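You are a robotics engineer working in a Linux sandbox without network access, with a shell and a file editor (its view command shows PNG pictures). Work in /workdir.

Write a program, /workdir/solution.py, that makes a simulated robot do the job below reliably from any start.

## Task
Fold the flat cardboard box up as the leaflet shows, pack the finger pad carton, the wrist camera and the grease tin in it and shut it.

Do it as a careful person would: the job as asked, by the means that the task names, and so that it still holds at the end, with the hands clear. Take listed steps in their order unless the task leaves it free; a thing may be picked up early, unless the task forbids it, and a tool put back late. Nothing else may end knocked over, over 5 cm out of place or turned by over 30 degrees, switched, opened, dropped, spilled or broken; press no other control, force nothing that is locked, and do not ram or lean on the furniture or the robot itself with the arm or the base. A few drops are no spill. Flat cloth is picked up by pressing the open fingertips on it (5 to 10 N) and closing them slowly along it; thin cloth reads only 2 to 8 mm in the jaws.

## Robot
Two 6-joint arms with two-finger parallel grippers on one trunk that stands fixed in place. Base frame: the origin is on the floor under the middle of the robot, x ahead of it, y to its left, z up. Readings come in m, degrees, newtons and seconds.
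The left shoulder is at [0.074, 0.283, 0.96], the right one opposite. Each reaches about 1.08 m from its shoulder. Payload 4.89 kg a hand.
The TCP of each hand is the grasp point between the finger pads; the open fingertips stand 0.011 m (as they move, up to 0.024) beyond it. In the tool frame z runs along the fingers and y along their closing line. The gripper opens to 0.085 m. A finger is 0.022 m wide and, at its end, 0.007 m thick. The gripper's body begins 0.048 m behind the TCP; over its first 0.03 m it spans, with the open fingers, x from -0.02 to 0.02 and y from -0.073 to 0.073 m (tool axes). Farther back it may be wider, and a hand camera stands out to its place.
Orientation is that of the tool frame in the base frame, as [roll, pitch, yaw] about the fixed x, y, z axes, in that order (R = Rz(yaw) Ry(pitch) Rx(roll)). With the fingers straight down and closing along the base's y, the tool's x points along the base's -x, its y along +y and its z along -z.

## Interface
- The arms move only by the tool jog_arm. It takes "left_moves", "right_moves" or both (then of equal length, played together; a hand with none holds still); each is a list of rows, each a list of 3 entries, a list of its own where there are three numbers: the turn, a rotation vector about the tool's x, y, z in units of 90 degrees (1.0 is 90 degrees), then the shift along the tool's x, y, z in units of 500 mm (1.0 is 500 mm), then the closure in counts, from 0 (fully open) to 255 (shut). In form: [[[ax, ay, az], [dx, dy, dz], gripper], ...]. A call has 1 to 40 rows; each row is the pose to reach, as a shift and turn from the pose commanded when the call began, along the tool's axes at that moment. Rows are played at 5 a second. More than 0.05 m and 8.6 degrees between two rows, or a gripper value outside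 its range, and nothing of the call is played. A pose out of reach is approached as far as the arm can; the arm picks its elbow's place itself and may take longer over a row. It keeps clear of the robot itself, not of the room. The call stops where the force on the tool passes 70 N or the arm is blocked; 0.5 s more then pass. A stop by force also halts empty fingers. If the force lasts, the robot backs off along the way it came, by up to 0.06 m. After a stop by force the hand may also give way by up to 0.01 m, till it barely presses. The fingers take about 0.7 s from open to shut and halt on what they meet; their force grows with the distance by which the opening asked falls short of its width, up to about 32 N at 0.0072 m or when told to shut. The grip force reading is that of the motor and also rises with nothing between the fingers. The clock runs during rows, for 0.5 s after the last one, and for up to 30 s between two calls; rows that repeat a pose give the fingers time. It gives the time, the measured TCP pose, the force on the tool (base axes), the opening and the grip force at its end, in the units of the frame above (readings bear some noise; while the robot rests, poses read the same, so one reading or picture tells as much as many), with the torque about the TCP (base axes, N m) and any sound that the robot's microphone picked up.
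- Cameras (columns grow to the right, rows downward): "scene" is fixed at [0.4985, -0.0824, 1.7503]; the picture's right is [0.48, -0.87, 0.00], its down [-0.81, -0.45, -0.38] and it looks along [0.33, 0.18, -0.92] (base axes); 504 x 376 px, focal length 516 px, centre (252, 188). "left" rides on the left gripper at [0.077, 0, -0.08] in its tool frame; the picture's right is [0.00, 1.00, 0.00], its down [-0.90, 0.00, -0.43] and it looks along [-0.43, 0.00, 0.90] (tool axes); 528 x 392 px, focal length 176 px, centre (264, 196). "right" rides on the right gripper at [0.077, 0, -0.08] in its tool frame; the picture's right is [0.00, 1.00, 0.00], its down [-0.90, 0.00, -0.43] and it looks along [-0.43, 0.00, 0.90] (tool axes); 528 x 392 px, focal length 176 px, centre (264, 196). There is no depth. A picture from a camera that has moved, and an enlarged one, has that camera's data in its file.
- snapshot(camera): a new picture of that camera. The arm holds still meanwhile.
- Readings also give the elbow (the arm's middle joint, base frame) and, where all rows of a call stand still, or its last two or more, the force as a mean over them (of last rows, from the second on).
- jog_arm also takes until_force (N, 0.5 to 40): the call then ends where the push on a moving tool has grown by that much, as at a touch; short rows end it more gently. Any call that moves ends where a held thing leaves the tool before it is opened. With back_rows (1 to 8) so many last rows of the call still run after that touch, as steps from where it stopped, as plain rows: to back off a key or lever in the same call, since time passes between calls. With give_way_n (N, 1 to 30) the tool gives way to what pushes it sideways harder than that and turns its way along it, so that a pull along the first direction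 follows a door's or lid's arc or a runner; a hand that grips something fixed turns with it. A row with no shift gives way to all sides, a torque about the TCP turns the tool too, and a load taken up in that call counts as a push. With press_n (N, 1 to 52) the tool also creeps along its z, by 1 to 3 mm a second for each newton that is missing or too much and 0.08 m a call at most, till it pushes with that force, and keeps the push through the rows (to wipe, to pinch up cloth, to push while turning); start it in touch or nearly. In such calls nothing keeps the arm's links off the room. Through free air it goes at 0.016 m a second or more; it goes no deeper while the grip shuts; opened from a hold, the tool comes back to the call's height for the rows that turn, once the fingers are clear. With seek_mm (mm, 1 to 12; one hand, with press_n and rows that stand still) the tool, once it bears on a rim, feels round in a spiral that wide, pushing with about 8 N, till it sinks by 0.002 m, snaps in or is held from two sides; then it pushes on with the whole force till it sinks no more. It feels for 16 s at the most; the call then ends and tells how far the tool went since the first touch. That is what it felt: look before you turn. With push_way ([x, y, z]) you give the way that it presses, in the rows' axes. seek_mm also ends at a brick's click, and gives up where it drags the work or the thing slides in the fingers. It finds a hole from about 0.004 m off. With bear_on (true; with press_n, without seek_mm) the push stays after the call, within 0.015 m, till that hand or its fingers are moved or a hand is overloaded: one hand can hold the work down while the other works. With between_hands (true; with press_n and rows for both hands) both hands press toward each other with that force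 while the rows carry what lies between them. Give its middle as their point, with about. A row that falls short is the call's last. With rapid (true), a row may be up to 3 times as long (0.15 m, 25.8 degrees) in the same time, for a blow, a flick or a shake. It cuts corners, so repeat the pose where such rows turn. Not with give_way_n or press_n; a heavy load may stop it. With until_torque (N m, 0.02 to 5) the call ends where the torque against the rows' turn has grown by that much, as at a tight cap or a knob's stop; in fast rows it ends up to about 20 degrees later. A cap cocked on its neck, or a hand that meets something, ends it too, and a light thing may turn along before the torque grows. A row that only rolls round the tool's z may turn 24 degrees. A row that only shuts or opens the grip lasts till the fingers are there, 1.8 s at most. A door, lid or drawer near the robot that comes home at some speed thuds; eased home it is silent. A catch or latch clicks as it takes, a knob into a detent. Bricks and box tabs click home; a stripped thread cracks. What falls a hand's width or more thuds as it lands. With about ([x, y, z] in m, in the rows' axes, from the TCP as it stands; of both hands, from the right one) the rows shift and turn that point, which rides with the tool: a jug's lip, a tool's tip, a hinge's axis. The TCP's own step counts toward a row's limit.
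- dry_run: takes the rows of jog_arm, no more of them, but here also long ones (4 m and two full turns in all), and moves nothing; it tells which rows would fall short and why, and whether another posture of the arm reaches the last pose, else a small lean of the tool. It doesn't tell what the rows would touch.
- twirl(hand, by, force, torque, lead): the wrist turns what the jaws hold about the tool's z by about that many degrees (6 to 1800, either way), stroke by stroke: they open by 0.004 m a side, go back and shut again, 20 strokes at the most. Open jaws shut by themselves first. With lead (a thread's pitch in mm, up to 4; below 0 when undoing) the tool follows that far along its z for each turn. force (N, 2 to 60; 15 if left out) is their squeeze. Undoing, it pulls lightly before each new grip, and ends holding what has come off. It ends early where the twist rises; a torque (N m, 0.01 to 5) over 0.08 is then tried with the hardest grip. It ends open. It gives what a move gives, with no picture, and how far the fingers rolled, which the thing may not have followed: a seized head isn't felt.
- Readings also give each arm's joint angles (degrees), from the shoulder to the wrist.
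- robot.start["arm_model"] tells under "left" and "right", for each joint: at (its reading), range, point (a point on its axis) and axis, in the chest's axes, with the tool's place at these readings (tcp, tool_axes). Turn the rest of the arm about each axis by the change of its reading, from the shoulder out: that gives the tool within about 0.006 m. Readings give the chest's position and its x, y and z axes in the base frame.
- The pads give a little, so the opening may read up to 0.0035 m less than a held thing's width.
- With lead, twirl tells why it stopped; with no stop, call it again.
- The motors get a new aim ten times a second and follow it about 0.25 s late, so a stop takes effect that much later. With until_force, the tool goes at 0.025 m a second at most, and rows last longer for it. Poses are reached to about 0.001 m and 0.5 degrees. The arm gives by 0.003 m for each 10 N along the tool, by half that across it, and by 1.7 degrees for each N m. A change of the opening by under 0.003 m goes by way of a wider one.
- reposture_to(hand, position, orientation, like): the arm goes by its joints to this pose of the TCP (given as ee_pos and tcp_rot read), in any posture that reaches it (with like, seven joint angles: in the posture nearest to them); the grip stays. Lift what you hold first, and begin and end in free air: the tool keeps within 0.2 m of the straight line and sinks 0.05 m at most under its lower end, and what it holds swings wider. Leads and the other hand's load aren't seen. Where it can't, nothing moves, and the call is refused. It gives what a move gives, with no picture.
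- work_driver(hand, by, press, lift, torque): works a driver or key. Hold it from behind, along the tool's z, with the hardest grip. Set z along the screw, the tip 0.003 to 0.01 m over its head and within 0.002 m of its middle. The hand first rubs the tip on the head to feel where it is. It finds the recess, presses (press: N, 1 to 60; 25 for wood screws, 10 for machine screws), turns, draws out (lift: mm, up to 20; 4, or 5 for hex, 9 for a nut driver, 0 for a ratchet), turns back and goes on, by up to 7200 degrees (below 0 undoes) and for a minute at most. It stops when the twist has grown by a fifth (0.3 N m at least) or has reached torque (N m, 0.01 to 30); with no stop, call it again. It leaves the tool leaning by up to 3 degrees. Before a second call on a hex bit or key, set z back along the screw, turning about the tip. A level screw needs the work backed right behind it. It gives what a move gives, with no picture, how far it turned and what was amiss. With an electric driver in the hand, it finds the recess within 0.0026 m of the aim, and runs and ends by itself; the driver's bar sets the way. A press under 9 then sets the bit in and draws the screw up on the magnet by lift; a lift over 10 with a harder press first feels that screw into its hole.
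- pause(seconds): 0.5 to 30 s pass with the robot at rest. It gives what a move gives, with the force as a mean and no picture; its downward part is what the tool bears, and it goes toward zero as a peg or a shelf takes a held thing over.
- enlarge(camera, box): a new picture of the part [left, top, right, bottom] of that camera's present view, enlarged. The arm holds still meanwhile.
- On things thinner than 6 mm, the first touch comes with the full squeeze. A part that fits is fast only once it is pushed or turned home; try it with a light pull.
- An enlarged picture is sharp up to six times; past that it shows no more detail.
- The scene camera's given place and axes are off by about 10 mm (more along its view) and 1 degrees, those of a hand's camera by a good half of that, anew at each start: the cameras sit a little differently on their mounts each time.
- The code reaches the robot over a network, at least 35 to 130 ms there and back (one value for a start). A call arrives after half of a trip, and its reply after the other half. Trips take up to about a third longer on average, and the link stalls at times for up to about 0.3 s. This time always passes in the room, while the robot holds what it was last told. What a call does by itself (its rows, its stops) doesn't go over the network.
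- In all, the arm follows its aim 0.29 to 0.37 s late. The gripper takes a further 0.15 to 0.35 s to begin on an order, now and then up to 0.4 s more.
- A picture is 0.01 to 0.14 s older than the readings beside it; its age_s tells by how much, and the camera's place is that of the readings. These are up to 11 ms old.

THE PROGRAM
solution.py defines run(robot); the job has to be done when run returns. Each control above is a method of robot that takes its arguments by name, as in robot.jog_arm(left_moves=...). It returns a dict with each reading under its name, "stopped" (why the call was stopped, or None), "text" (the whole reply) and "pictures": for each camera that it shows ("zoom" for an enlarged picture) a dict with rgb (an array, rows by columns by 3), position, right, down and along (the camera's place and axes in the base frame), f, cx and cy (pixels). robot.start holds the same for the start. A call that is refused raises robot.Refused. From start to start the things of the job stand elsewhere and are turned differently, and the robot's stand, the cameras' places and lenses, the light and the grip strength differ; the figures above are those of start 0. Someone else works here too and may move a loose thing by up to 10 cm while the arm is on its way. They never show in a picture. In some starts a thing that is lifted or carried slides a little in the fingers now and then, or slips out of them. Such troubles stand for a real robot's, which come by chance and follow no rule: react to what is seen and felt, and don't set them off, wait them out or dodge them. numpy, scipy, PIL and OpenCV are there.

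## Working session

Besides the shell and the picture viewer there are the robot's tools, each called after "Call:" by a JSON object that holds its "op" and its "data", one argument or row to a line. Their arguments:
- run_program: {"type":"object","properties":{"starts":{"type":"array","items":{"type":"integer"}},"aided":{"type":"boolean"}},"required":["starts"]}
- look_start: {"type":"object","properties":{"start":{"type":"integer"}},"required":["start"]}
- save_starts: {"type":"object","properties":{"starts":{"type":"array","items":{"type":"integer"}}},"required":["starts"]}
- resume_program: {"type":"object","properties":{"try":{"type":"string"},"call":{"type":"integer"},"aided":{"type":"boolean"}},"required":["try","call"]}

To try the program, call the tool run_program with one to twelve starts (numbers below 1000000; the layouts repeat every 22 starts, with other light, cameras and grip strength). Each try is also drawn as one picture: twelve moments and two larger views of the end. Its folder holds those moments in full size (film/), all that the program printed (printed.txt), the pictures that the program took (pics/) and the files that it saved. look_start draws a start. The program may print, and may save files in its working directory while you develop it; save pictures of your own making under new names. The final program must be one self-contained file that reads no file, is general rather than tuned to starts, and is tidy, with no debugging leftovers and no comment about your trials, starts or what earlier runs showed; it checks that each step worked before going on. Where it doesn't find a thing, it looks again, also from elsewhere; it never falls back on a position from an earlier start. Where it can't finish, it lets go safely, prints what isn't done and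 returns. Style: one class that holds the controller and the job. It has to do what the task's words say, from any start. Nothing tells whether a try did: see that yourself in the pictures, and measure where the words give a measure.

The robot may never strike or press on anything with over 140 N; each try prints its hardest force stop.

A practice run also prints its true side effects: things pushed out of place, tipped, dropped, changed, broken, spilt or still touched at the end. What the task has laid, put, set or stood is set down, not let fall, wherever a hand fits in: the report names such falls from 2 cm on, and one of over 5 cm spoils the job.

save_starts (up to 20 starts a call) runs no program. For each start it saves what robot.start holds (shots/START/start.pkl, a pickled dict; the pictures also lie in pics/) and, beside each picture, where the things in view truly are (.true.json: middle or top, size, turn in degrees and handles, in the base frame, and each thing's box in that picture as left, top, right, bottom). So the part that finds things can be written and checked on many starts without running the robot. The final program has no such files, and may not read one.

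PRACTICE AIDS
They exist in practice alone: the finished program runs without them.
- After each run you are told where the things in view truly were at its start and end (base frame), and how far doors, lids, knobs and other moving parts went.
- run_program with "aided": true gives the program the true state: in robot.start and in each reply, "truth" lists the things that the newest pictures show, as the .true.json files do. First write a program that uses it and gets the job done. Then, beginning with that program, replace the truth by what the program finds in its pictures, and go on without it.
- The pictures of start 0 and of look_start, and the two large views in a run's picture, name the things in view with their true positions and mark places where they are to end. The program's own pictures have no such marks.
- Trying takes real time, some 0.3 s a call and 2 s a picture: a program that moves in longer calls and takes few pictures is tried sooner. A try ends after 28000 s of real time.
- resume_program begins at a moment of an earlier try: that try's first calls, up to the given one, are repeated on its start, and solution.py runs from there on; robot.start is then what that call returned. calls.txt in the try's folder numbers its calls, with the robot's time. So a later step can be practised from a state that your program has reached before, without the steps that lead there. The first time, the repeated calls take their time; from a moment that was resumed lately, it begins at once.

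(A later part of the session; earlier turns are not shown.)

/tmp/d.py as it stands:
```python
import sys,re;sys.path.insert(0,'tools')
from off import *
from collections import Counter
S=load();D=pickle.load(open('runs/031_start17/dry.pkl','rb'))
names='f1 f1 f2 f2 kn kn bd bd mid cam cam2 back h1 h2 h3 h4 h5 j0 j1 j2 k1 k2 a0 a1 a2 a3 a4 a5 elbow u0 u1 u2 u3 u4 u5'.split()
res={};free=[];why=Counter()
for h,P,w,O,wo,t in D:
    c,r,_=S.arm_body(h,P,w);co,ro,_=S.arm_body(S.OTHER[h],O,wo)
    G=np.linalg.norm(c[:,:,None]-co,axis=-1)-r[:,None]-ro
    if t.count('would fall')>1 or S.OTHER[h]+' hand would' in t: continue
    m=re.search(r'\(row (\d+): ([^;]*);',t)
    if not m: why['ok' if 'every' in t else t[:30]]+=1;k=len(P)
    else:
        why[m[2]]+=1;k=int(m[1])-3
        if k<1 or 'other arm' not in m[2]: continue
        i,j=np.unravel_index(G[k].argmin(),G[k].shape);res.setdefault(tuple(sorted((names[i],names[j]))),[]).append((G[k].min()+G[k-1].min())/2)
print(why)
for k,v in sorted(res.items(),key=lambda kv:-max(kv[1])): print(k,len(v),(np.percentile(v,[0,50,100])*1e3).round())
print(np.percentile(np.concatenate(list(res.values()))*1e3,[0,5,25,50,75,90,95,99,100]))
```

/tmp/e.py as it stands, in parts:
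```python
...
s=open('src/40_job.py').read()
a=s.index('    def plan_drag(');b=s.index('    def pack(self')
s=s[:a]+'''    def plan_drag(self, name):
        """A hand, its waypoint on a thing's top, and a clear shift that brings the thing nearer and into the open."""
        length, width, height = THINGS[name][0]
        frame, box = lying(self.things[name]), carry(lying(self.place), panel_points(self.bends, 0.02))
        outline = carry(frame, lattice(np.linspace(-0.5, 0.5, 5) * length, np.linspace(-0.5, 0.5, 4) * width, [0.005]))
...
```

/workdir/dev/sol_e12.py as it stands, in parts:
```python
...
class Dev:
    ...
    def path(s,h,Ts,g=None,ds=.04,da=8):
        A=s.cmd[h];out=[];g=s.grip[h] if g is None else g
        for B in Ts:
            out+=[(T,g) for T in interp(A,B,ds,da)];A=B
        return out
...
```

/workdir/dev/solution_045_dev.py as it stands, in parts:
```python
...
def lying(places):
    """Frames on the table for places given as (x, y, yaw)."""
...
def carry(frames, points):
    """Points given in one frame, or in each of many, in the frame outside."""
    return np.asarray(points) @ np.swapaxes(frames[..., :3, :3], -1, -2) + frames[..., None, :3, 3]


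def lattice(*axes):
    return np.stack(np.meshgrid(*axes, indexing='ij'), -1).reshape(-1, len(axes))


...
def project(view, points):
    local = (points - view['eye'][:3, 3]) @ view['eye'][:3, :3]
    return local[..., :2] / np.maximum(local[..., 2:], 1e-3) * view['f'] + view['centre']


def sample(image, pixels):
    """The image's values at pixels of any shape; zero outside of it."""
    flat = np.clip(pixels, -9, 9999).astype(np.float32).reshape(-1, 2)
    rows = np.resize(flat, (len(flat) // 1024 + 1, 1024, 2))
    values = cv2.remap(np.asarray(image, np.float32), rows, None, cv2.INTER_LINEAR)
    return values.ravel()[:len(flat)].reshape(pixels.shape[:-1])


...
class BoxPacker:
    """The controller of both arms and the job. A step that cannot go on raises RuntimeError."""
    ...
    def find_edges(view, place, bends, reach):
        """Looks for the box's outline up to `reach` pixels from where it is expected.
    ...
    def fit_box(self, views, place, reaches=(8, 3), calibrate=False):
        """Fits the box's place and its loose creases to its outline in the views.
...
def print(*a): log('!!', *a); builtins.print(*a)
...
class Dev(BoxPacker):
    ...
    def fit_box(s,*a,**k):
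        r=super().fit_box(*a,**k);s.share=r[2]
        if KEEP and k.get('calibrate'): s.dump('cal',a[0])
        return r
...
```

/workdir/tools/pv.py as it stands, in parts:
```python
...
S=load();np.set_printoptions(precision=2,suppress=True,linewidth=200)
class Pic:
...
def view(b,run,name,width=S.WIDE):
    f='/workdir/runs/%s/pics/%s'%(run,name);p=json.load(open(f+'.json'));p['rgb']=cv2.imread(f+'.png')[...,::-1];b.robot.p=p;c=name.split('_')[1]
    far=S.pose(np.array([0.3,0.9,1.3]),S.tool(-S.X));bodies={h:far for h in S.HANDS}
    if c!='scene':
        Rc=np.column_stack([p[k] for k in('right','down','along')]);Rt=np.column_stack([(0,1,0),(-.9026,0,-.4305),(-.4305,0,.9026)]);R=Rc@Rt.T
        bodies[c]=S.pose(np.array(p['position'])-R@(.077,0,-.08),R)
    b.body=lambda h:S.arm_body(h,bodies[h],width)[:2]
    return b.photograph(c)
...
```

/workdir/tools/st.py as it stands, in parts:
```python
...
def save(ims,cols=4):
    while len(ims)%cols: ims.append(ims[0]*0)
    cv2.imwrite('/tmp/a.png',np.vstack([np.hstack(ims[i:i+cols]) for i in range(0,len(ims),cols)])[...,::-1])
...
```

```bash
cd /workdir && cat src/20_vision.py
```

```text
    # ------------------------------------------------------------ seeing

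    def photograph(self, camera):
        """A new view: the picture's colours, the camera's pose, and which pixels the arms leave clear."""
        picture = self.robot.snapshot(camera=camera)['pictures'][camera]
        rgb = cv2.GaussianBlur(np.float32(picture['rgb']), (0, 0), 0.8)
        red, green, blue = np.moveaxis(np.log(rgb + 4), -1, 0)
        axes = np.column_stack([picture[axis] for axis in ('right', 'down', 'along')])
        view = {'camera': camera, 'rgb': rgb, 'hues': np.stack([(red - blue) / 2, green - (red + blue) / 2, green]),
                'given': pose(picture['position'], axes), 'f': picture['f'],
                'centre': np.array([picture['cx'], picture['cy']]) - 0.5}
        self.mount(view, self.mounts[camera])
        height, width = green.shape
        pixels = np.stack(np.meshgrid(np.arange(1.5, width, 4), np.arange(1.5, height, 4)), -1)
        clear = np.ones(pixels.shape[:2], bool)
        rays = unit(np.dstack([(pixels - view['centre']) / view['f'], clear])) @ view['eye'][:3, :3].T
        for hand in HANDS:
            centres, radii = self.body(hand)
            offsets = centres - view['eye'][:3, 3]
            distances = np.linalg.norm(offsets, axis=1)
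            cones = np.arcsin(np.minimum(1.15 * radii / distances, 1)) + 0.015
            clear &= (rays @ unit(offsets).T < np.cos(cones))[..., distances > 0.06].all(-1)
        view['clear'] = cv2.resize(np.float32(clear), (width, height), interpolation=cv2.INTER_NEAREST)
        if self.place is not None:
            self.sort_colours(view)
        return view

    @staticmethod
    def mount(view, error):
        """Corrects the given pose of a view's camera by the error of its mount (shift, turn)."""
        view['eye'] = view['given'] @ pose(error[:3], Rotation.from_rotvec(error[3:]).as_matrix())

    def sort_colours(self, view):
        """Tells the colours of a view apart by how they differ from the table's in the same picture."""
        spots = GRID[::2, ::2].reshape(-1, 3)
        if self.table is None:
            spots = spots[np.linalg.norm(spots - carry(lying(self.place), [0.07 * Y]), axis=1) < 0.3]
        else:
            spots = spots[inset(self.table, spots) > 0.01]
        pixels = project(view, spots)
        hues = np.array([sample(hue, pixels) for hue in view['hues']])
        bare = (sample(view['clear'], pixels) > 0.99) & (hues[0] < 0.18) & (hues[1] > 0.11)
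        bare &= hues[1] >= np.percentile(hues[1, bare], 30) if bare.any() else False
        usual = np.median(hues[:, bare], axis=1) if bare.sum() > 20 else np.array([0.03, 0.17, 4.4])
        warm, green, light = view['hues'] - np.float32(usual)[:, None, None]
        view['table warmth'] = usual[0]
        view['card'] = ramp(warm, 0.12, 0.22) * ramp(warm, 0.75, 0.6)
        view['table'] = (ramp(green, -0.08, -0.05) * ramp(warm, 0.1, 0.07) * ramp(warm + green, -0.13, -0.08)
                         * ramp(light, -0.9, -0.7))
        view['paper'] = ramp(green, -0.06, -0.09) * ramp(light, -0.1, 0.1)
        view['orange'] = ramp(warm, 0.35, 0.55) * ramp(warm - green, 0.3, 0.45)
        view['yellow'] = ramp(green, 0.4, 0.6) * ramp(warm - green, 0.4, 0.3)
        view['blue'] = ramp(warm, -0.1, -0.25) * ramp(light, -1.0, -0.7)
        view['black'] = ramp(light, -0.3, -0.7) * ramp(abs(warm), 0.25, 0.15) * ramp(green, -0.02, -0.07)

    def search_box(self, views, middle, span):
        """The rough place of the box: card where its panels are and none just round them."""
        inside = panel_points(self.bends, 0.04)
        outline = panel_points(self.bends, 0.008)
        around = lattice(np.arange(-0.18, 0.19, 0.02), np.arange(-0.24, 0.4, 0.02), [0])
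        distances = np.linalg.norm(around[:, None, :2] - outline[:, :2], axis=-1).min(1)
        around = around[(distances > 0.008) & (distances < 0.03)]
        clues = []
        for view in views:
            card = view['card'] if 'card' in view else ramp(view['hues'][0], 0.2, 0.27)
            evidence = cv2.GaussianBlur((2 * card - 1) * view['clear'], (0, 0), 1.5)
            clues += [(view, evidence, inside), (view, -evidence, around)]
        return best_place(clues, middle, span, (0.04, 0.04, 12))[0]

    @staticmethod
    def find_edges(view, place, bends, reach):
        """Looks for the box's outline up to `reach` pixels from where it is expected.

        Gives, for each find, the panel's number, the point on the flat panel, the outline's normal in the
        picture and how far along that the edge lies; then the number of points that were in sight."""
        mask, frames, found, in_sight = silhouette(view, place, bends, 2), panel_frames(bends), [], 0
        tint = view['rgb'][..., 0] - np.float32(np.exp(2 * view['table warmth'])) * view['rgb'][..., 2]
        steps = np.arange(-reach - 4, reach + 4.1, 0.5)
        for number, (name, (*_, corners)) in enumerate(PANELS.items()):
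            frame = lying(place) @ frames[name]
            points, ways = rim(corners, 0.006)
            middle, along, above = (project(view, carry(frame, points + shift)) for shift in (0, ways * 1e-3, Z * 1e-3))
            across = unit(along - middle + 1e-9)[:, ::-1] * (1, -1)
            for normals in (across, -across):
                outer = points + Z * CARD / 2 * np.sign(((above - middle) * normals).sum(1))[:, None]
                pixels = project(view, carry(frame, outer))
                line = pixels[:, None] + normals[:, None] * np.array([-3, -1.5, 1.5, 3, 5])[:, None]
                covered = sample(mask, 2 * line) > 0.5
                keep = covered[:, :2].all(1) & ~covered[:, 2:].any(1) & (sample(view['clear'], line) > 0.99).all(1)
                in_sight += keep.sum()
                for point, pixel, normal in zip(outer[keep], pixels[keep], normals[keep]):
                    line = pixel + steps[:, None] * normal
                    drop = np.convolve(sample(view['card'], line), [-0.2] * 5 + [0] * 7 + [0.2] * 5, 'valid')
                    at = np.argmax(drop - 0.02 * abs(steps[8:-8]))
                    profile = sample(tint, line[at + 1:at + 16] if drop[at] > 0.7 else line[:0])
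                    if len(profile) and profile[:3].mean() > profile[-3:].mean() + 5:
                        card = ramp(profile[3:-3], profile[-3:].mean(), profile[:3].mean()).sum()
                        found.append([number, *point, *normal, pixel @ normal + steps[at + 8] + (card - 4.5) / 2])
        return np.reshape(found, (-1, 7)), in_sight

    def fit_box(self, views, place, reaches=(8, 3), calibrate=False):
        """Fits the box's place and its loose creases to its outline in the views.

        With `calibrate` the errors of the cameras' mounts are fitted too. Gives the place, the creases and the
        share of the outline in sight that was found where the fit puts it."""
        loose = [name for name in self.bends if not self.is_locked(name)]
        cameras = list(self.mounts) if calibrate else []
        start = np.concatenate([place, [self.bends[name] for name in loose], np.zeros(6 * len(cameras))])
        spread = np.array([0.02, 0.02, 5] + [12 if name in self.worked else 1.5 for name in loose]
                          + ([0.01] * 3 + [0.02] * 3) * len(cameras))

        def unpack(change):
            values = start + change * spread
            mounts = dict(zip(cameras, values[3 + len(loose):].reshape(-1, 6)))
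            for view in views if calibrate else []:
                self.mount(view, mounts[view['camera']])
            return values[:3], {**self.bends, **dict(zip(loose, values[3:]))}, mounts

        def misses(change, edges):
            place, bends, _ = unpack(change)
            frames = panel_frames(bends)
            frames = lying(place) @ np.array([frames[name] for name in PANELS])
            offsets = []
            for view, (found, _) in zip(views, edges):
                pixels = project(view, carry(frames[found[:, 0].astype(int)], found[:, None, 1:4])[:, 0])
                offsets.append((pixels * found[:, 4:6]).sum(1) - found[:, 6])
            return np.concatenate(offsets)

        change = np.concatenate([np.zeros(3 + len(loose))] + [self.mounts[camera] for camera in cameras]) / spread
        for reach in reaches:
            place, bends, _ = unpack(change)
            edges = [self.find_edges(view, place, bends, reach) for view in views]
            change = least_squares(lambda c: np.append(misses(c, edges), c), change, loss='soft_l1',
                                   f_scale=reach / 8, max_nfev=12).x
        share = (abs(misses(change, edges)) < 1.2).sum() / max(sum(count for _, count in edges), 30)
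        place, bends, mounts = unpack(change)
        self.mounts.update(mounts)
        return place, bends, share

    def is_locked(self, name):
        """The rolled front wall holds itself and the sides square."""
        return self.bends.get('inner wall') == 90 and name not in SHUT

    def map_table(self, views):
        """Finds the table's corner by the lid, from the green inside its two edges and none outside."""
        along = np.linspace(0.02, 1, 25)
        inside, outside = (np.r_[lattice(0.9 * along, offsets, [0]), lattice(offsets, 0.45 * along[::2], [0])]
                           for offsets in ([0.01, 0.03, 0.07], [-0.01, -0.03, -0.07]))
        clues = []
        for view in views:
            green = (2 * np.maximum(view['table'], 0.6 * view['card']) - 1) * view['clear']
            clues += [(view, green, inside), (view, -green, outside)]
        middle = np.append(carry(lying(self.place), [(-0.15, 0.4, 0)])[0, :2], self.place[2] - 90)
        place, score = best_place(clues, middle, (0.4, 0.4, 60), (0.03, 0.03, 6))
        if score < 0.25 * len(views):
            raise RuntimeError("the table's edges are not to be seen")
        self.table = carry(lying(place), [(0, 0, 0), (1.4, 0, 0), (1.4, 0.65, 0), (0, 0.65, 0)])

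    def map_easel(self, views):
        """Finds the leaflet's leaning board beyond the far side of the blank, and notes the easel's heights."""
        half, back, height = EASEL
        board = np.array([X, (0, back, height)])
        inside = lattice(np.linspace(-half + 0.008, half - 0.008, 13), [0.03, 0.15, 0.35, 0.6]) @ board
        around = np.r_[lattice(np.linspace(-half, half, 13), [-0.01, -0.025], [0]),
                       lattice([-half - 0.012, half + 0.012], np.linspace(0.02, 0.3, 7)) @ board]
        clues = []
        for view in views:
            ground = (view['table'] - view['paper']) * view['clear']
            clues += [(view, -ground, inside), (view, ground + 0.5 * view['card'] * view['clear'], around)]
        middle = np.append(carry(lying(self.place), [(0.25, 0, 0)])[0, :2], self.place[2] - 90)
        place, score = best_place(clues, middle, (0.3, 0.3, 60), (0.025, 0.025, 10))
        x, y, _ = np.moveaxis(carry(np.linalg.inv(lying(place)), GRID), -1, 0)
        heights = height * np.clip(np.minimum(y / back, (EASEL_DEPTH - y) / (EASEL_DEPTH - back)) + 0.04, 0, 1)
        self.easel = np.where((abs(x) < half + 0.005) & (score > 0.15 * len(views)), heights, 0)

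    def map_ball(self, views):
        """Finds the tennis ball by its yellow; the views that show it largest count most."""
        radius, height = BALL
        points = lattice(*[np.linspace(-radius, radius, 9)] * 3)
        points = points[np.linalg.norm(points, axis=1) < 1.05 * radius] + height * Z
        middle, clues = self.table.mean(0), []
        for view in views:
            yellow = cv2.morphologyEx(view['yellow'], cv2.MORPH_CLOSE, np.ones((7, 7))) * view['clear']
            clues.append((view, yellow * (view['f'] / np.linalg.norm(middle - view['eye'][:3, 3]) / 400) ** 2, points))
        place, score = best_place(clues, middle * (1, 1, 0), (0.72, 0.72, 0), (0.024, 0.024, 1))
        if score > 0.3 and (self.ball is None or np.linalg.norm((place - self.ball)[:2]) > 0.02):
            self.ball = lying(place)[:3, 3]

    def hidden(self, view):
        """Where the box, the ball and its dish show in a view, as a mask."""
        mask = silhouette(view, self.place, self.bends)
        if self.ball is not None:
            points = [self.ball + radius * swing(X, Y, angle) + z * Z for angle in range(0, 360, 20)
                      for radius, z in ((DISH[0], 0), (DISH[0] + 0.004, DISH[1]), (BALL[0], sum(BALL)))]
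            cv2.fillConvexPoly(mask, cv2.convexHull(np.int32(np.clip(project(view, np.array(points)), -4000, 4000))), 1)
        return mask

    def map_clutter(self, views):
        """Carves the things on the table out of the views: a spot is free if any view sees the table through it."""
        self.map_ball(views)
        box = panel_points(self.bends, 0.008)
        under = np.zeros(GRID.shape[:2], np.uint8)
        under[self.cells(carry(lying(self.place), box[box[:, 2] < 0.07]))] = 1
        standing = (inset(self.table, GRID) > 0.004) & (cv2.dilate(under, np.ones((3, 3))) == 0)
        heights = np.zeros(GRID.shape[:2])
        known = [view['clear'] * (1 - self.hidden(view)) for view in views]
        for level in np.arange(LEVEL / 2, 0.1, LEVEL):
            pixels = [project(view, GRID[standing] + Z * level) for view in views]
            free = np.any([sample(k * v['table'], p) > 0.5 for v, k, p in zip(views, known, pixels)], axis=0)
            seen = np.any([sample(k, p) > 0.99 for k, p in zip(known, pixels)], axis=0)
            standing[standing] = ~free & (seen | (self.clutter[standing] > level))
            standing = cv2.morphologyEx(np.uint8(standing), cv2.MORPH_OPEN, np.ones((3, 3))) > 0
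            heights[standing] = level + LEVEL / 2
        self.clutter = heights

    @staticmethod
    def cells(points):
        index = np.rint((points[..., :2] - GRID[0, 0, :2]) / CELL).astype(int)
        return np.clip(index[..., 0], 0, GRID.shape[0] - 1), np.clip(index[..., 1], 0, GRID.shape[1] - 1)

    def search_thing(self, views, name, middle, span):
        """The place of a thing to pack, and how well it matches there: near 1 where it is seen well.

        The views are merged into a plan of what hides the ground both at the table's height and at the thing's.
        The round tin mirrors the ground in its side, so it is told by the label on its top alone."""
        (length, width, height), colour = THINGS[name]
        half = int((span + 0.06) / 0.002)
        plan = {'eye': pose(np.append(middle, TABLE + 1), np.diag([1, -1, -1])), 'f': 1 / 0.002, 'centre': half}
        offsets = np.arange(-half, half + 1) * 0.002
        spots = np.stack(np.meshgrid(middle[0] + offsets, middle[1] - offsets, [TABLE]), -1)[:, :, 0]
        sums = np.zeros((3,) + spots.shape[:2])
        for view in views:
            bare = np.maximum(view['table'], cv2.morphologyEx(view['card'], cv2.MORPH_OPEN, np.ones((9, 9))))
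            levels = project(view, np.array([spots + 0.003 * Z, spots + height * Z]))
            scale = view['f'] / np.linalg.norm(spots - view['eye'][:3, 3], axis=-1)
            weight = sample(view['clear'], levels).min(0) * scale ** 2
            coloured = sample(view[colour], levels[1])
            solid = coloured if length == width else 1 - sample(bare, levels).max(0)
            sums += weight * np.array([np.ones_like(weight), solid - 0.5, coloured])
        body, tint = sums[1:] * (inset(self.table, spots) > -0.01) / np.maximum(sums[0], 1e4)
        tint = np.minimum(2.5 * cv2.GaussianBlur(tint, (0, 0), 4), 1)

        def ring(margin):
            return thing_outline(name, margin - 0.002 * (length == width))

        soft = cv2.GaussianBlur(body, (0, 0), 1.5)
        clues = [(plan, tint, np.zeros((1, 3))), (plan, soft, np.r_[ring(-0.001), ring(-0.004), ring(-0.01)]),
                 (plan, -soft, np.r_[ring(0.002), ring(0.005), ring(0.011)])]
        place, _ = best_place(clues, np.append(middle, 0), (span, span, 90 * (length > width)), (0.012, 0.012, 30))
        checks = (tint, np.zeros((1, 3))), (2 * body, ring(-0.007)), (-2 * body, ring(0.01))
        return place, min(sample(image, project(plan, carry(lying(place), points))).mean() for image, points in checks)

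    def track_things(self, views, middle=None, span=0.13):
        """Notes anew where the things to pack lie, as far as the views show them."""
        for name, known in self.things.items():
            if known is not None or middle is not None:
                place, quality = self.search_thing(views, name, middle if known is None else known[:2], span)
                if quality > 0.45:
                    self.things[name] = place

    def map_room(self, without=None):
        """The distance to the nearest obstacle from each cell and level; one thing may be left out."""
        heights, known = self.clutter.copy(), [self.easel]
        for name, place in self.things.items():
            if place is not None:
                local = carry(np.linalg.inv(lying(place)), GRID)
                beyond = (abs(local) - np.array(THINGS[name][0]) / 2)[..., :2].max(-1)
                heights[beyond < 0.01] = 0
                known.append(0.02 * (beyond < 0) * (name != without))
        if self.ball is not None:
            out = np.linalg.norm(GRID - self.ball, axis=-1)
            known += [DISH[1] * (out < DISH[0]), (BALL[1] + np.sqrt(abs(BALL[0] ** 2 - out ** 2))) * (out < BALL[0])]
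        heights = np.maximum.reduce([heights] + known)
        levels = np.arange(0, 0.42, LEVEL, dtype=np.float32)
        self.room = np.ones((len(levels),) + heights.shape, np.float32)
        for level in levels[levels < heights.max()]:
            flat = cv2.distanceTransform(np.uint8(heights <= level), cv2.DIST_L2, 5) * np.float32(CELL)
            above = np.maximum(levels - level - LEVEL, 0)[:, None, None]
            np.minimum(self.room, flat ** 2 + above ** 2, out=self.room)
        self.room = np.sqrt(self.room)

    def room_at(self, points):
        level = np.clip(np.rint((points[..., 2] - TABLE) / LEVEL).astype(int), 0, len(self.room) - 1)
        return self.room[(level, *self.cells(points))]

    def measure_creases(self, views, names):
        """Finds the angles of creases that best explain the card in the views; the expected ones if they don't tell."""
        evidence = [(2 * view['card'] - 1) * view['clear'] for view in views]

        def score(bends):
            shown = sum((silhouette(view, self.place, bends) * card).sum() for view, card in zip(views, evidence))
            return shown - 0.6 * sum(abs(bends[name] - self.bends[name]) for name in names)

        options = itertools.product(range(-40, 125, 8), repeat=len(names))
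        self.bends = max(({**self.bends, **dict(zip(names, angles))} for angles in options), key=score)

    def viewpoint(self, hand, target, distance, leans, wish):
        """Takes a hand's camera to look at `target`, turned as nearly as `wish` (a score of rotations) has it."""
        ways = [swing(X, Y, angle) for angle in range(0, 360, 20)]
        rotations = np.array([tool(side, lean, way)
                              for lean in leans for way in (ways if lean else [X]) for side in ways])
        poses = np.array([pose(target - rotation @ (0.077, 0, distance - 0.08), rotation) for rotation in rotations])
        margins = self.free_margin(hand, poses, 0.0)
        for index in np.argsort(-wish(rotations) - 60 * np.minimum(margins, 0.03))[:40:4]:
            if margins[index] > 0.01 and (route := self.route(hand, self.aim[hand], poses[index], least=0.004)):
                self.move(hand, [(frame, 0.0) for frame in route + route[-1:]])
                return True
        return False

    def stand_back(self, hand, aside=20):
        """Takes a hand back toward its own side, to where it sees the whole box."""
        frame = lying(self.place)
        target = carry(frame, [0.03 * Y])[0]
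        home = unit((ARM_BASE[hand] - target) * (1, 1, 0))
        home = turn(Z, -aside if hand == 'left' else aside) @ home

        def wish(rotations):
            return -2 * rotations[:, :, 2] @ home + 0.3 * rotations[:, :, 0] @ home

        if hand in self.astray and (self.viewpoint(hand, target, 0.5, (30, 42), wish)
                                    or self.viewpoint(hand, target, 0.56, (0, 15, 30), wish)):
            self.astray.remove(hand)

    def overview(self, aside=20):
        """Stands both hands back and takes a picture with each camera."""
        for hand in self.astray:
            self.lift_clear(hand)
        for hand in self.astray * 2:
            self.stand_back(hand, aside)
        return [self.photograph(camera) for camera in self.mounts]

    def find_blank(self):
        """Finds the flat blank; if it doesn't show, the hands rise and spread to look from elsewhere."""
        for spread in (0, 0.1, 0.1, -0.35):
            for hand in HANDS:
                goal = pose(spread * np.sign(ARM_BASE[hand][1]) * Y) @ self.aim[hand]
                goal[2, 3] = max(goal[2, 3], TABLE + (0.32 if spread else 0))
                if spread:
                    self.move(hand, [(pose(Z * (goal - self.aim[hand])[2, 3]) @ self.aim[hand], WIDE), (goal, WIDE)])
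            self.place, self.mounts = None, {camera: np.zeros(6) for camera in self.mounts}
            views = [self.photograph(camera) for camera in self.mounts]
            self.place = self.search_box(views, (0.65, 0, 0), (0.4, 0.6, 180))
            for view in views:
                self.sort_colours(view)
            self.place, _, share = self.fit_box(views, self.place, (14, 8, 4, 3), calibrate=True)
            if share > 0.7:
                return views
        raise RuntimeError('the flat box is not to be found')

    def map_all(self, views):
        self.map_table(views)
        for view in views:
            self.sort_colours(view)
        self.map_easel(views)
        self.ball = None
        self.map_clutter(views)
        self.things = dict.fromkeys(THINGS)
        self.track_things(views, carry(lying(self.place), [-0.35 * Y])[0, :2], 0.4)
        self.map_room()

    def survey(self):
        """Maps the work place, and calibrates the cameras on the flat blank by seeing it from several sides."""
        for _ in range(3):
            self.map_all(self.find_blank())
            frame, views = lying(self.place), self.overview()
            for hand in HANDS:
                for y, distance, side in ((0.07, 0.36, -X), (0.07, 0.25, Y), (0.07, 0.33, X), (-0.12, 0.3, -Y)):
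                    way = frame[:3, :3] @ side
                    if self.viewpoint(hand, carry(frame, [y * Y])[0], distance, (0, 15, 30),
                                      lambda rotations: rotations[:, :, 0] @ way - 2 * rotations[:, 2, 2]):
                        views.append(self.photograph(hand))
                self.stand_back(hand)
            self.place, _, share = self.fit_box(views, self.place, (14, 8, 4, 3, 3), calibrate=True)
            if share > 0.9:
                self.map_all(views)
                return
        raise RuntimeError('the cameras do not agree on where the box is')

    def recognise(self, views, span, together):
        """Measures the box within `span` of its place, and its worked creases, the first so many `together`.

        Tells whether that explains the views."""
        if span:
            self.place = self.search_box(views, self.place, (span, span, 300 * span))
        self.measure_creases(views, self.worked[:together])
        self.place = self.fit_box(views, self.place, (8,))[0]
        for name in self.worked + self.worked[:-1]:
            self.measure_creases(views, [name])
        self.place, self.bends, share = self.fit_box(views, self.place, (6, 3))
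        return share > 0.65

    def look(self):
        """Measures the box and all around it. If it is not as expected, it is searched for, at last from elsewhere."""
        expected = self.place, self.bends
        for aside in (20, 45, 0):
            views = self.overview(aside)
            for span, together in ((0, 0), (0, 2), (0.16, 0), (0.3, 2)):
                if self.recognise(views, span, together):
                    self.worked = []
                    self.map_clutter(views)
                    self.track_things(views)
                    self.map_room()
                    return
                self.place, self.bends = expected
            self.worked += [name for name in self.bends if not self.is_locked(name) and name not in self.worked]
            self.astray = list(HANDS)
        raise RuntimeError('the box does not look as it should')

    def look_closely(self):
        """Measures the box once more with both hands at it."""
        place, _, share = self.fit_box([self.photograph(hand) for hand in HANDS], self.place, (10, 4, 3))
        if share < 0.5 or np.abs((place - self.place) / (0.012, 0.012, 4)).max() > 1:
            raise RuntimeError('the box has moved')
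        self.place = place
```

```bash
cd /workdir && ls runs/046_start343/pics | grep png | tr '\n' ' '; cat tools/v.py | head -40; cat tools/pv.py; ls shots | tr '\n' ' '
```

```text
000_left.png 000_right.png 000_scene.png 001_scene.png 002_left.png 003_right.png 007_scene.png 008_left.png 009_right.png 013_scene.png 014_left.png 015_right.png 017_left.png 020_left.png 023_left.png 026_left.png 030_right.png 033_right.png 035_right.png 038_right.png 040_scene.png 041_left.png 042_right.png 043_scene.png 044_left.png 045_right.png 047_left.png 050_left.png 052_left.png 055_left.png 059_right.png 061_right.png 064_right.png 067_right.png 069_scene.png 070_left.png 071_right.png 072_scene.png 073_left.png 074_right.png 076_left.png 079_left.png 081_left.png 084_left.png 087_right.png 090_right.png 092_right.png 095_right.png import sys;sys.path.insert(0,'tools')
from off import *
S=load();np.set_printoptions(precision=1,suppress=True,linewidth=200);ims=[]
for s in map(int,sys.argv[1:]):
    b=S.BoxPacker(Still(s));T=truth(s);tp=true_place(T);t0=time.time()
    vs=[b.photograph(c) for c in b.mounts]
    b.place=b.search_box(vs,(.65,0,0),(.4,.6,180));e0=(b.place-tp)*[1e3,1e3,1];t1=time.time()
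    for v in vs:b.sort_colours(v)
    b.place,_,sh=b.fit_box(vs,b.place,(14,8,4,3),True);t2=time.time()
    b.map_table(vs)
    for v in vs:b.sort_colours(v)
    b.map_easel(vs);b.map_clutter(vs);t3=time.time();out=''
    im=np.zeros(S.GRID.shape,'u1');im[S.inset(b.table,S.GRID)>0]=(0,90,0);im[...,0]=b.clutter*2500;im[...,2]=np.where(b.easel>0,80+b.easel*600,0)
    im[b.cells(S.carry(S.lying(b.place),S.panel_points({},.005)))]=(200,150,80)
    for n in S.THINGS:
        p,q=b.search_thing(vs,n,S.carry(S.lying(b.place),[(0,-.35,0)])[0,:2],.35);t=T[n];e=(p-[*t['centre'][:2],t['yaw']])*[1e3,1e3,1];e[2]=(e[2]+90)%180-90
        out+=' %s %.2f'%(e.round().astype(int),q);cv2.circle(im,tuple(int(k) for k in b.cells(p)[::-1]),2,(255,255,255),-1)
    print(s,(b.place-tp)*[1e3,1e3,1],'%.2f'%sh,out,flush=True)
    im=np.ascontiguousarray(im[270:30:-1,370:90:-1]);cv2.putText(im,str(s),(5,20),0,.7,(255,255,255),2);ims.append(im)
while len(ims)%5: ims.append(ims[0]*0)
cv2.imwrite('/tmp/a.png',np.vstack([np.hstack(ims[i:i+5]) for i in range(0,len(ims),5)])[...,::-1])
"views from a run's pictures: pv.mk(run, statecall) -> b ; pv.view(b, run, '511_right')"
import sys;sys.path.insert(0,'/workdir/tools')
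from st import *
S=load();np.set_printoptions(precision=2,suppress=True,linewidth=200)
class Pic:
    def __init__(s): s.start=Still(0).start
    def snapshot(s,camera): return {'pictures':{camera:s.p}}
def mk(run,call):
    b=S.BoxPacker(Pic());b.__dict__.update(state('/workdir/runs/%s/s%04d.txt'%(run,call)));b.map_room();return b
def view(b,run,name,width=S.WIDE):
    f='/workdir/runs/%s/pics/%s'%(run,name);p=json.load(open(f+'.json'));p['rgb']=cv2.imread(f+'.png')[...,::-1];b.robot.p=p;c=name.split('_')[1]
    far=S.pose(np.array([0.3,0.9,1.3]),S.tool(-S.X));bodies={h:far for h in S.HANDS}
    if c!='scene':
        Rc=np.column_stack([p[k] for k in('right','down','along')]);Rt=np.column_stack([(0,1,0),(-.9026,0,-.4305),(-.4305,0,.9026)]);R=Rc@Rt.T
        bodies[c]=S.pose(np.array(p['position'])-R@(.077,0,-.08),R)
    b.body=lambda h:S.arm_body(h,bodies[h],width)[:2]
    return b.photograph(c)
def pics(run):
    "call number -> picture name"
    c=[int(l.split()[0]) for l in open('/workdir/runs/%s/calls.txt'%run) if 'snapshot' in l]
    p=sorted((f[:-4] for f in os.listdir('/workdir/runs/%s/pics'%run) if f.endswith('png') and not f.startswith('000')),key=lambda f:int(f.split('_')[0]))
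    return dict(zip(c,p))
0 1 10 11 12 13 14 15 16 17 18 19 2 20 21 3 4 5 6 7 8 9 
```

```bash
cd /workdir && grep -h "^survey" runs/0[34]*/log.txt | awk '{print $2}' | sort | uniq -c | tr '\n' ';'; grep "^survey" runs/0[34]*/log.txt | sort -t' ' -k2 | head -5 | cut -c1-150; python - <<'E'
from PIL import Image
f=['/workdir/runs/046_start343/pics/%s.png'%k for k in'013_scene 014_left 015_right 017_left 020_left 023_left 026_left 030_right 033_right 035_right 038_right'.split()]
o=Image.new('RGB',(528*4,392*3))
for i,x in enumerate(f): o.paste(Image.open(x),(528*(i%4),392*(i//4)))
o.save('/tmp/a.png')
E
cat tools/off.py
```

```text
      4 0.96;     11 0.97;     31 0.98;     14 0.99;runs/033_start21/log.txt:survey 0.96  [623.9 106.9  66.6] 
runs/033_start7/log.txt:survey 0.96  [655.4 152.1  77.5] 
runs/040_start117/log.txt:survey 0.96  [656.5 152.6  77.5] 
runs/033_start20/log.txt:survey 0.96  [762.5 160.8  71.6] 
runs/035_start43/log.txt:survey 0.97  [623.4 106.7  66.6] 
import os,sys,pickle,time,glob,json,numpy as np,cv2
sys.path.insert(0,'/workdir/tools')
from top import truth
def load(parts=None):
    src=''.join(open(f).read() for f in sorted(glob.glob('/workdir/src/*.py')) if parts is None or f.split('/')[-1][:2] in parts)
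    open('/tmp/solmod%d.py'%os.getpid(),'w').write(src);sys.path.insert(0,'/tmp');return __import__('solmod%d'%os.getpid())
class Still:
    def __init__(s,n): s.start=pickle.load(open(f'/workdir/shots/{n}/start.pkl','rb'))
    def snapshot(s,camera): return s.start
def true_place(T):
    T={k.replace('flat cardboard box','').strip() or 'box':v for k,v in T.items()}
    P={'left side':(-.0915,0),'right side':(.0915,0),'back wall':(0,.0865),'front wall':(0,-.0865)}
    a=[(0,0)];b=[T['box']['centre'][:2]]
    for k,v in P.items():
        if k in T: a.append(v);b.append(T[k]['pivot'][:2])
    flat=lambda *n:all(k in T and abs(T[k]['now'])<1.5 for k in n)
    if flat('back wall','lid flap','lid'): a.append((0,.3025));b.append(T['lid flap']['pivot'][:2])
    if flat('back wall','lid'):
        for k,x in(('left lid wing',-.087),('right lid wing',.087)):
            if k in T: a.append((x,.2211));b.append(T[k]['pivot'][:2])
    a=np.array(a)@[1,1j];b=np.array(b)@[1,1j];r=((b-b.mean())*np.conj(a-a.mean())).sum()
    r=r/abs(r) if len(a)>1 else np.exp(1j*np.radians(T['box']['yaw']));c=b.mean()-r*a.mean()
    return np.array([c.real,c.imag,np.degrees(np.angle(r))])
```

View /tmp/a.png

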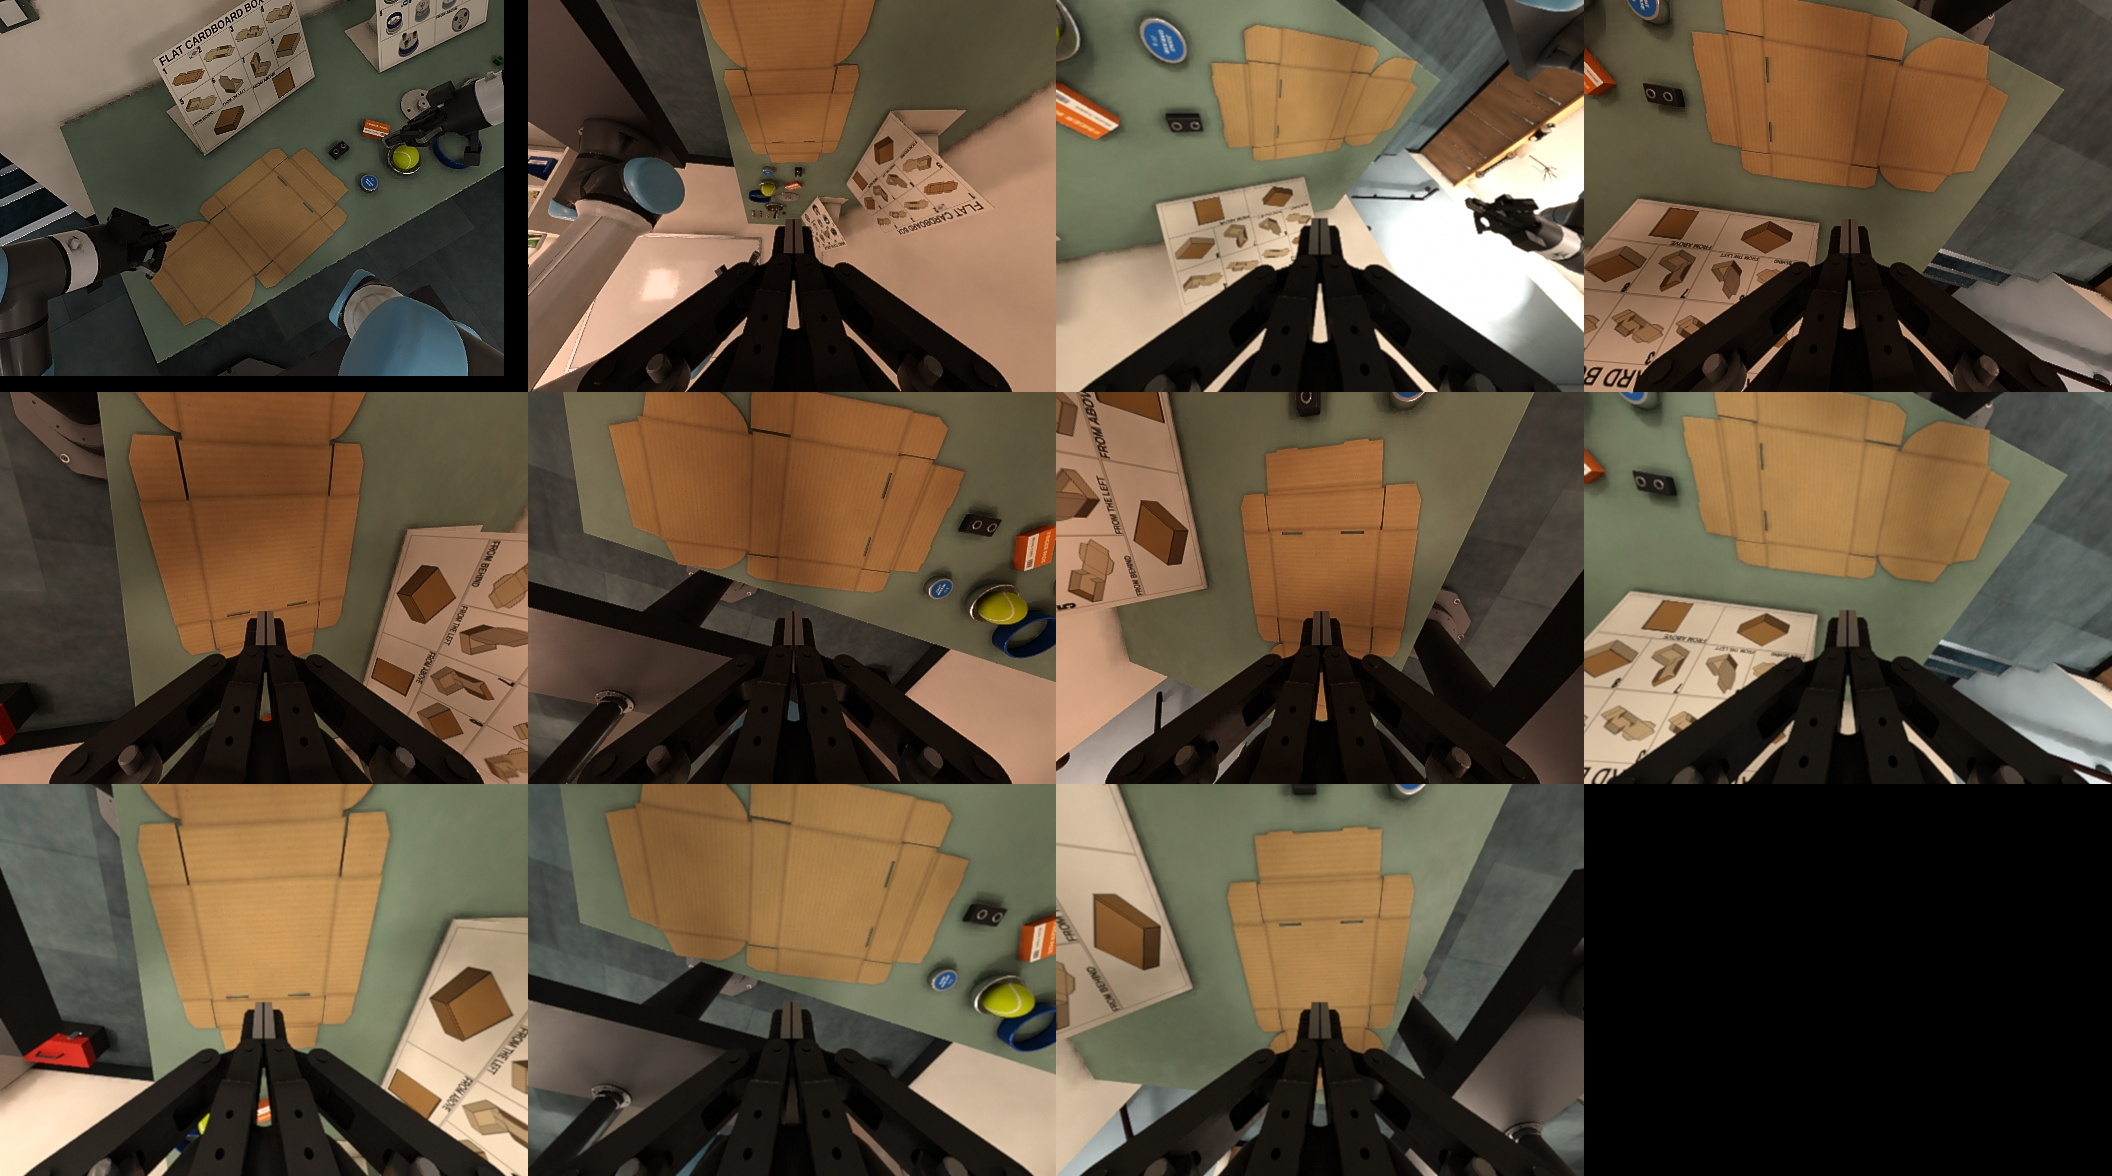

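```bash
cd /workdir && cat > /tmp/h.py <<'E'
import sys;sys.path.insert(0,'/workdir/tools')
from pv import *
b=S.BoxPacker(Pic());b.place=np.array([.503,-.334,12.]);run='046_start343'
names='013_scene 014_left 015_right 017_left 020_left 023_left 026_left 030_right 033_right 035_right 038_right'.split()
vs=[view(b,run,n,0) for n in names]
pl,_,sh=b.fit_box(vs,b.place,(14,8,4,3,3),True);print(pl,sh)
ims=[]
for n,v in zip(names,vs):
    f,c=b.find_edges(v,pl,{},3)
    tb=S.carry(S.lying(pl),S.lattice([.16,.17,.18],np.linspace(-.15,.3,20),[0]));cd=S.carry(S.lying(pl),S.lattice([-.05,0,.05],np.linspace(-.05,.3,20),[0]))
    o=[]
    for p in(tb,cd):
        px=S.project(v,p);ok=S.sample(v['clear'],px)>.99;o.append(np.median([S.sample(h,px)[ok] for h in v['hues']],1))
    print(n,len(f),c,'usual %.2f'%v['table warmth'],*o)
    ims.append(np.dstack([v['card'],v['table'],1-v['clear']])[:376,:504]*255)
ims.append(ims[0]*0)
cv2.imwrite('/tmp/a.png',np.vstack([np.hstack(ims[i:i+4]) for i in(0,4,8)])[::2,::2,::-1])
E
python /tmp/h.py; ls runs | wc -l; du -sh runs; nproc
```

```text
[ 0.5  -0.34 12.59] 0.61912164788185
013_scene 309 313 usual 0.06 [0.06 0.15 4.34] [0.41 0.09 4.38]
014_left 19 242 usual 0.03 [0.19 0.12 4.48] [0.53 0.07 4.5 ]
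015_right 285 287 usual 0.09 [0.09 0.15 4.83] [0.4  0.11 4.84]
017_left 52 265 usual 0.03 [0.2  0.12 4.49] [0.54 0.07 4.46]
020_left 18 163 usual 0.03 [0.19 0.12 4.45] [0.55 0.07 4.37]
023_left 57 254 usual 0.03 [0.2  0.11 4.57] [0.54 0.07 4.47]
026_left 22 181 usual 0.03 [0.19 0.12 4.49] [0.53 0.08 4.57]
030_right 252 254 usual 0.09 [0.09 0.15 4.84] [0.4  0.11 4.87]
033_right 165 166 usual 0.09 [0.09 0.15 4.95] [0.39 0.11 5.03]
035_right 245 246 usual 0.09 [0.1  0.14 4.84] [0.4  0.11 4.8 ]
038_right 197 201 usual 0.09 [0.09 0.15 4.81] [0.39 0.11 4.91]
119
6.0G	runs
2[ WARN:0@10.725] global loadsave.cpp:1063 imwrite_ Unsupported depth image for selected encoder is fallbacked to CV_8U.
```

View /tmp/a.png

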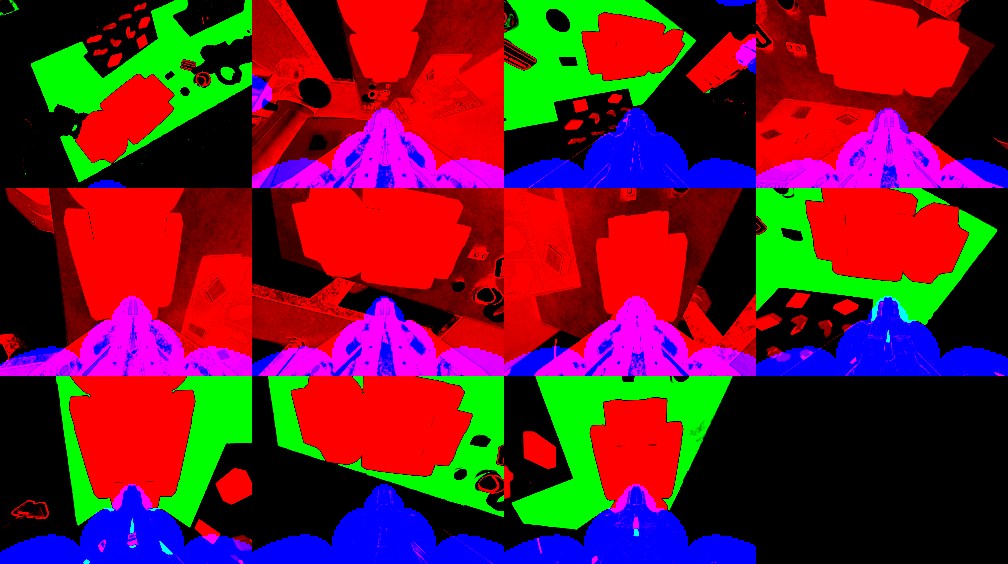

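Call:
{"op": "save_starts", "data": {
  "starts": [343,2001,2002,2003,2004,2005,2006,2007,2008,2009,2010,2011,2012,2013,2014,2015,2016,2017,2018,2019]
}}

```text
shots/343: start.pkl, pics/000_scene.true.json, pics/000_right.true.json, pics/000_left.true.json
shots/2001: start.pkl, pics/000_scene.true.json, pics/000_right.true.json, pics/000_left.true.json
shots/2002: start.pkl, pics/000_scene.true.json, pics/000_right.true.json, pics/000_left.true.json
shots/2003: start.pkl, pics/000_scene.true.json, pics/000_right.true.json, pics/000_left.true.json
shots/2004: start.pkl, pics/000_scene.true.json, pics/000_right.true.json, pics/000_left.true.json
shots/2005: start.pkl, pics/000_scene.true.json, pics/000_right.true.json, pics/000_left.true.json
shots/2006: start.pkl, pics/000_scene.true.json, pics/000_right.true.json, pics/000_left.true.json
shots/2007: start.pkl, pics/000_scene.true.json, pics/000_right.true.json, pics/000_left.true.json
shots/2008: start.pkl, pics/000_scene.true.json, pics/000_right.true.json, pics/000_left.true.json
shots/2009: start.pkl, pics/000_scene.true.json, pics/000_right.true.json, pics/000_left.true.json
shots/2010: start.pkl, pics/000_scene.true.json, pics/000_right.true.json, pics/000_left.true.json
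shots/2011: start.pkl, pics/000_scene.true.json, pics/000_right.true.json, pics/000_left.true.json
shots/2012: start.pkl, pics/000_scene.true.json, pics/000_right.true.json, pics/000_left.true.json
shots/2013: start.pkl, pics/000_scene.true.json, pics/000_right.true.json, pics/000_left.true.json
shots/2014: start.pkl, pics/000_scene.true.json, pics/000_right.true.json, pics/000_left.true.json
shots/2015: start.pkl, pics/000_scene.true.json, pics/000_right.true.json, pics/000_left.true.json
shots/2016: start.pkl, pics/000_scene.true.json, pics/000_right.true.json, pics/000_left.true.json
shots/2017: start.pkl, pics/000_scene.true.json, pics/000_right.true.json, pics/000_left.true.json
shots/2018: start.pkl, pics/000_scene.true.json, pics/000_right.true.json, pics/000_left.true.json
shots/2019: start.pkl, pics/000_scene.true.json, pics/000_right.true.json, pics/000_left.true.json
```

Call:
{"op": "save_starts", "data": {
  "starts": [2020,2021,2022,2023,2024,2025,2026,2027,2028,2029,2030,2031,2032,2033,2034,2035,2036,2037,2038,2039]
}}

```text
shots/2020: start.pkl, pics/000_scene.true.json, pics/000_right.true.json, pics/000_left.true.json
shots/2021: start.pkl, pics/000_scene.true.json, pics/000_right.true.json, pics/000_left.true.json
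shots/2022: start.pkl, pics/000_scene.true.json, pics/000_right.true.json, pics/000_left.true.json
shots/2023: start.pkl, pics/000_scene.true.json, pics/000_right.true.json, pics/000_left.true.json
shots/2024: start.pkl, pics/000_scene.true.json, pics/000_right.true.json, pics/000_left.true.json
shots/2025: start.pkl, pics/000_scene.true.json, pics/000_right.true.json, pics/000_left.true.json
shots/2026: start.pkl, pics/000_scene.true.json, pics/000_right.true.json, pics/000_left.true.json
shots/2027: start.pkl, pics/000_scene.true.json, pics/000_right.true.json, pics/000_left.true.json
shots/2028: start.pkl, pics/000_scene.true.json, pics/000_right.true.json, pics/000_left.true.json
shots/2029: start.pkl, pics/000_scene.true.json, pics/000_right.true.json, pics/000_left.true.json
shots/2030: start.pkl, pics/000_scene.true.json, pics/000_right.true.json, pics/000_left.true.json
shots/2031: start.pkl, pics/000_scene.true.json, pics/000_right.true.json, pics/000_left.true.json
shots/2032: start.pkl, pics/000_scene.true.json, pics/000_right.true.json, pics/000_left.true.json
shots/2033: start.pkl, pics/000_scene.true.json, pics/000_right.true.json, pics/000_left.true.json
shots/2034: start.pkl, pics/000_scene.true.json, pics/000_right.true.json, pics/000_left.true.json
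shots/2035: start.pkl, pics/000_scene.true.json, pics/000_right.true.json, pics/000_left.true.json
shots/2036: start.pkl, pics/000_scene.true.json, pics/000_right.true.json, pics/000_left.true.json
shots/2037: start.pkl, pics/000_scene.true.json, pics/000_right.true.json, pics/000_left.true.json
shots/2038: start.pkl, pics/000_scene.true.json, pics/000_right.true.json, pics/000_left.true.json
shots/2039: start.pkl, pics/000_scene.true.json, pics/000_right.true.json, pics/000_left.true.json
```

Call:
{"op": "save_starts", "data": {
  "starts": [2040,2041,2042,2043,2044,2045,2046,2047,2048,2049,2050,2051,2052,2053,2054,2055,2056,2057,2058,2059]
}}

```text
shots/2040: start.pkl, pics/000_scene.true.json, pics/000_right.true.json, pics/000_left.true.json
shots/2041: start.pkl, pics/000_scene.true.json, pics/000_right.true.json, pics/000_left.true.json
shots/2042: start.pkl, pics/000_scene.true.json, pics/000_right.true.json, pics/000_left.true.json
shots/2043: start.pkl, pics/000_scene.true.json, pics/000_right.true.json, pics/000_left.true.json
shots/2044: start.pkl, pics/000_scene.true.json, pics/000_right.true.json, pics/000_left.true.json
shots/2045: start.pkl, pics/000_scene.true.json, pics/000_right.true.json, pics/000_left.true.json
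shots/2046: start.pkl, pics/000_scene.true.json, pics/000_right.true.json, pics/000_left.true.json
shots/2047: start.pkl, pics/000_scene.true.json, pics/000_right.true.json, pics/000_left.true.json
shots/2048: start.pkl, pics/000_scene.true.json, pics/000_right.true.json, pics/000_left.true.json
shots/2049: start.pkl, pics/000_scene.true.json, pics/000_right.true.json, pics/000_left.true.json
shots/2050: start.pkl, pics/000_scene.true.json, pics/000_right.true.json, pics/000_left.true.json
shots/2051: start.pkl, pics/000_scene.true.json, pics/000_right.true.json, pics/000_left.true.json
shots/2052: start.pkl, pics/000_scene.true.json, pics/000_right.true.json, pics/000_left.true.json
shots/2053: start.pkl, pics/000_scene.true.json, pics/000_right.true.json, pics/000_left.true.json
shots/2054: start.pkl, pics/000_scene.true.json, pics/000_right.true.json, pics/000_left.true.json
shots/2055: start.pkl, pics/000_scene.true.json, pics/000_right.true.json, pics/000_left.true.json
shots/2056: start.pkl, pics/000_scene.true.json, pics/000_right.true.json, pics/000_left.true.json
shots/2057: start.pkl, pics/000_scene.true.json, pics/000_right.true.json, pics/000_left.true.json
shots/2058: start.pkl, pics/000_scene.true.json, pics/000_right.true.json, pics/000_left.true.json
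shots/2059: start.pkl, pics/000_scene.true.json, pics/000_right.true.json, pics/000_left.true.json
```

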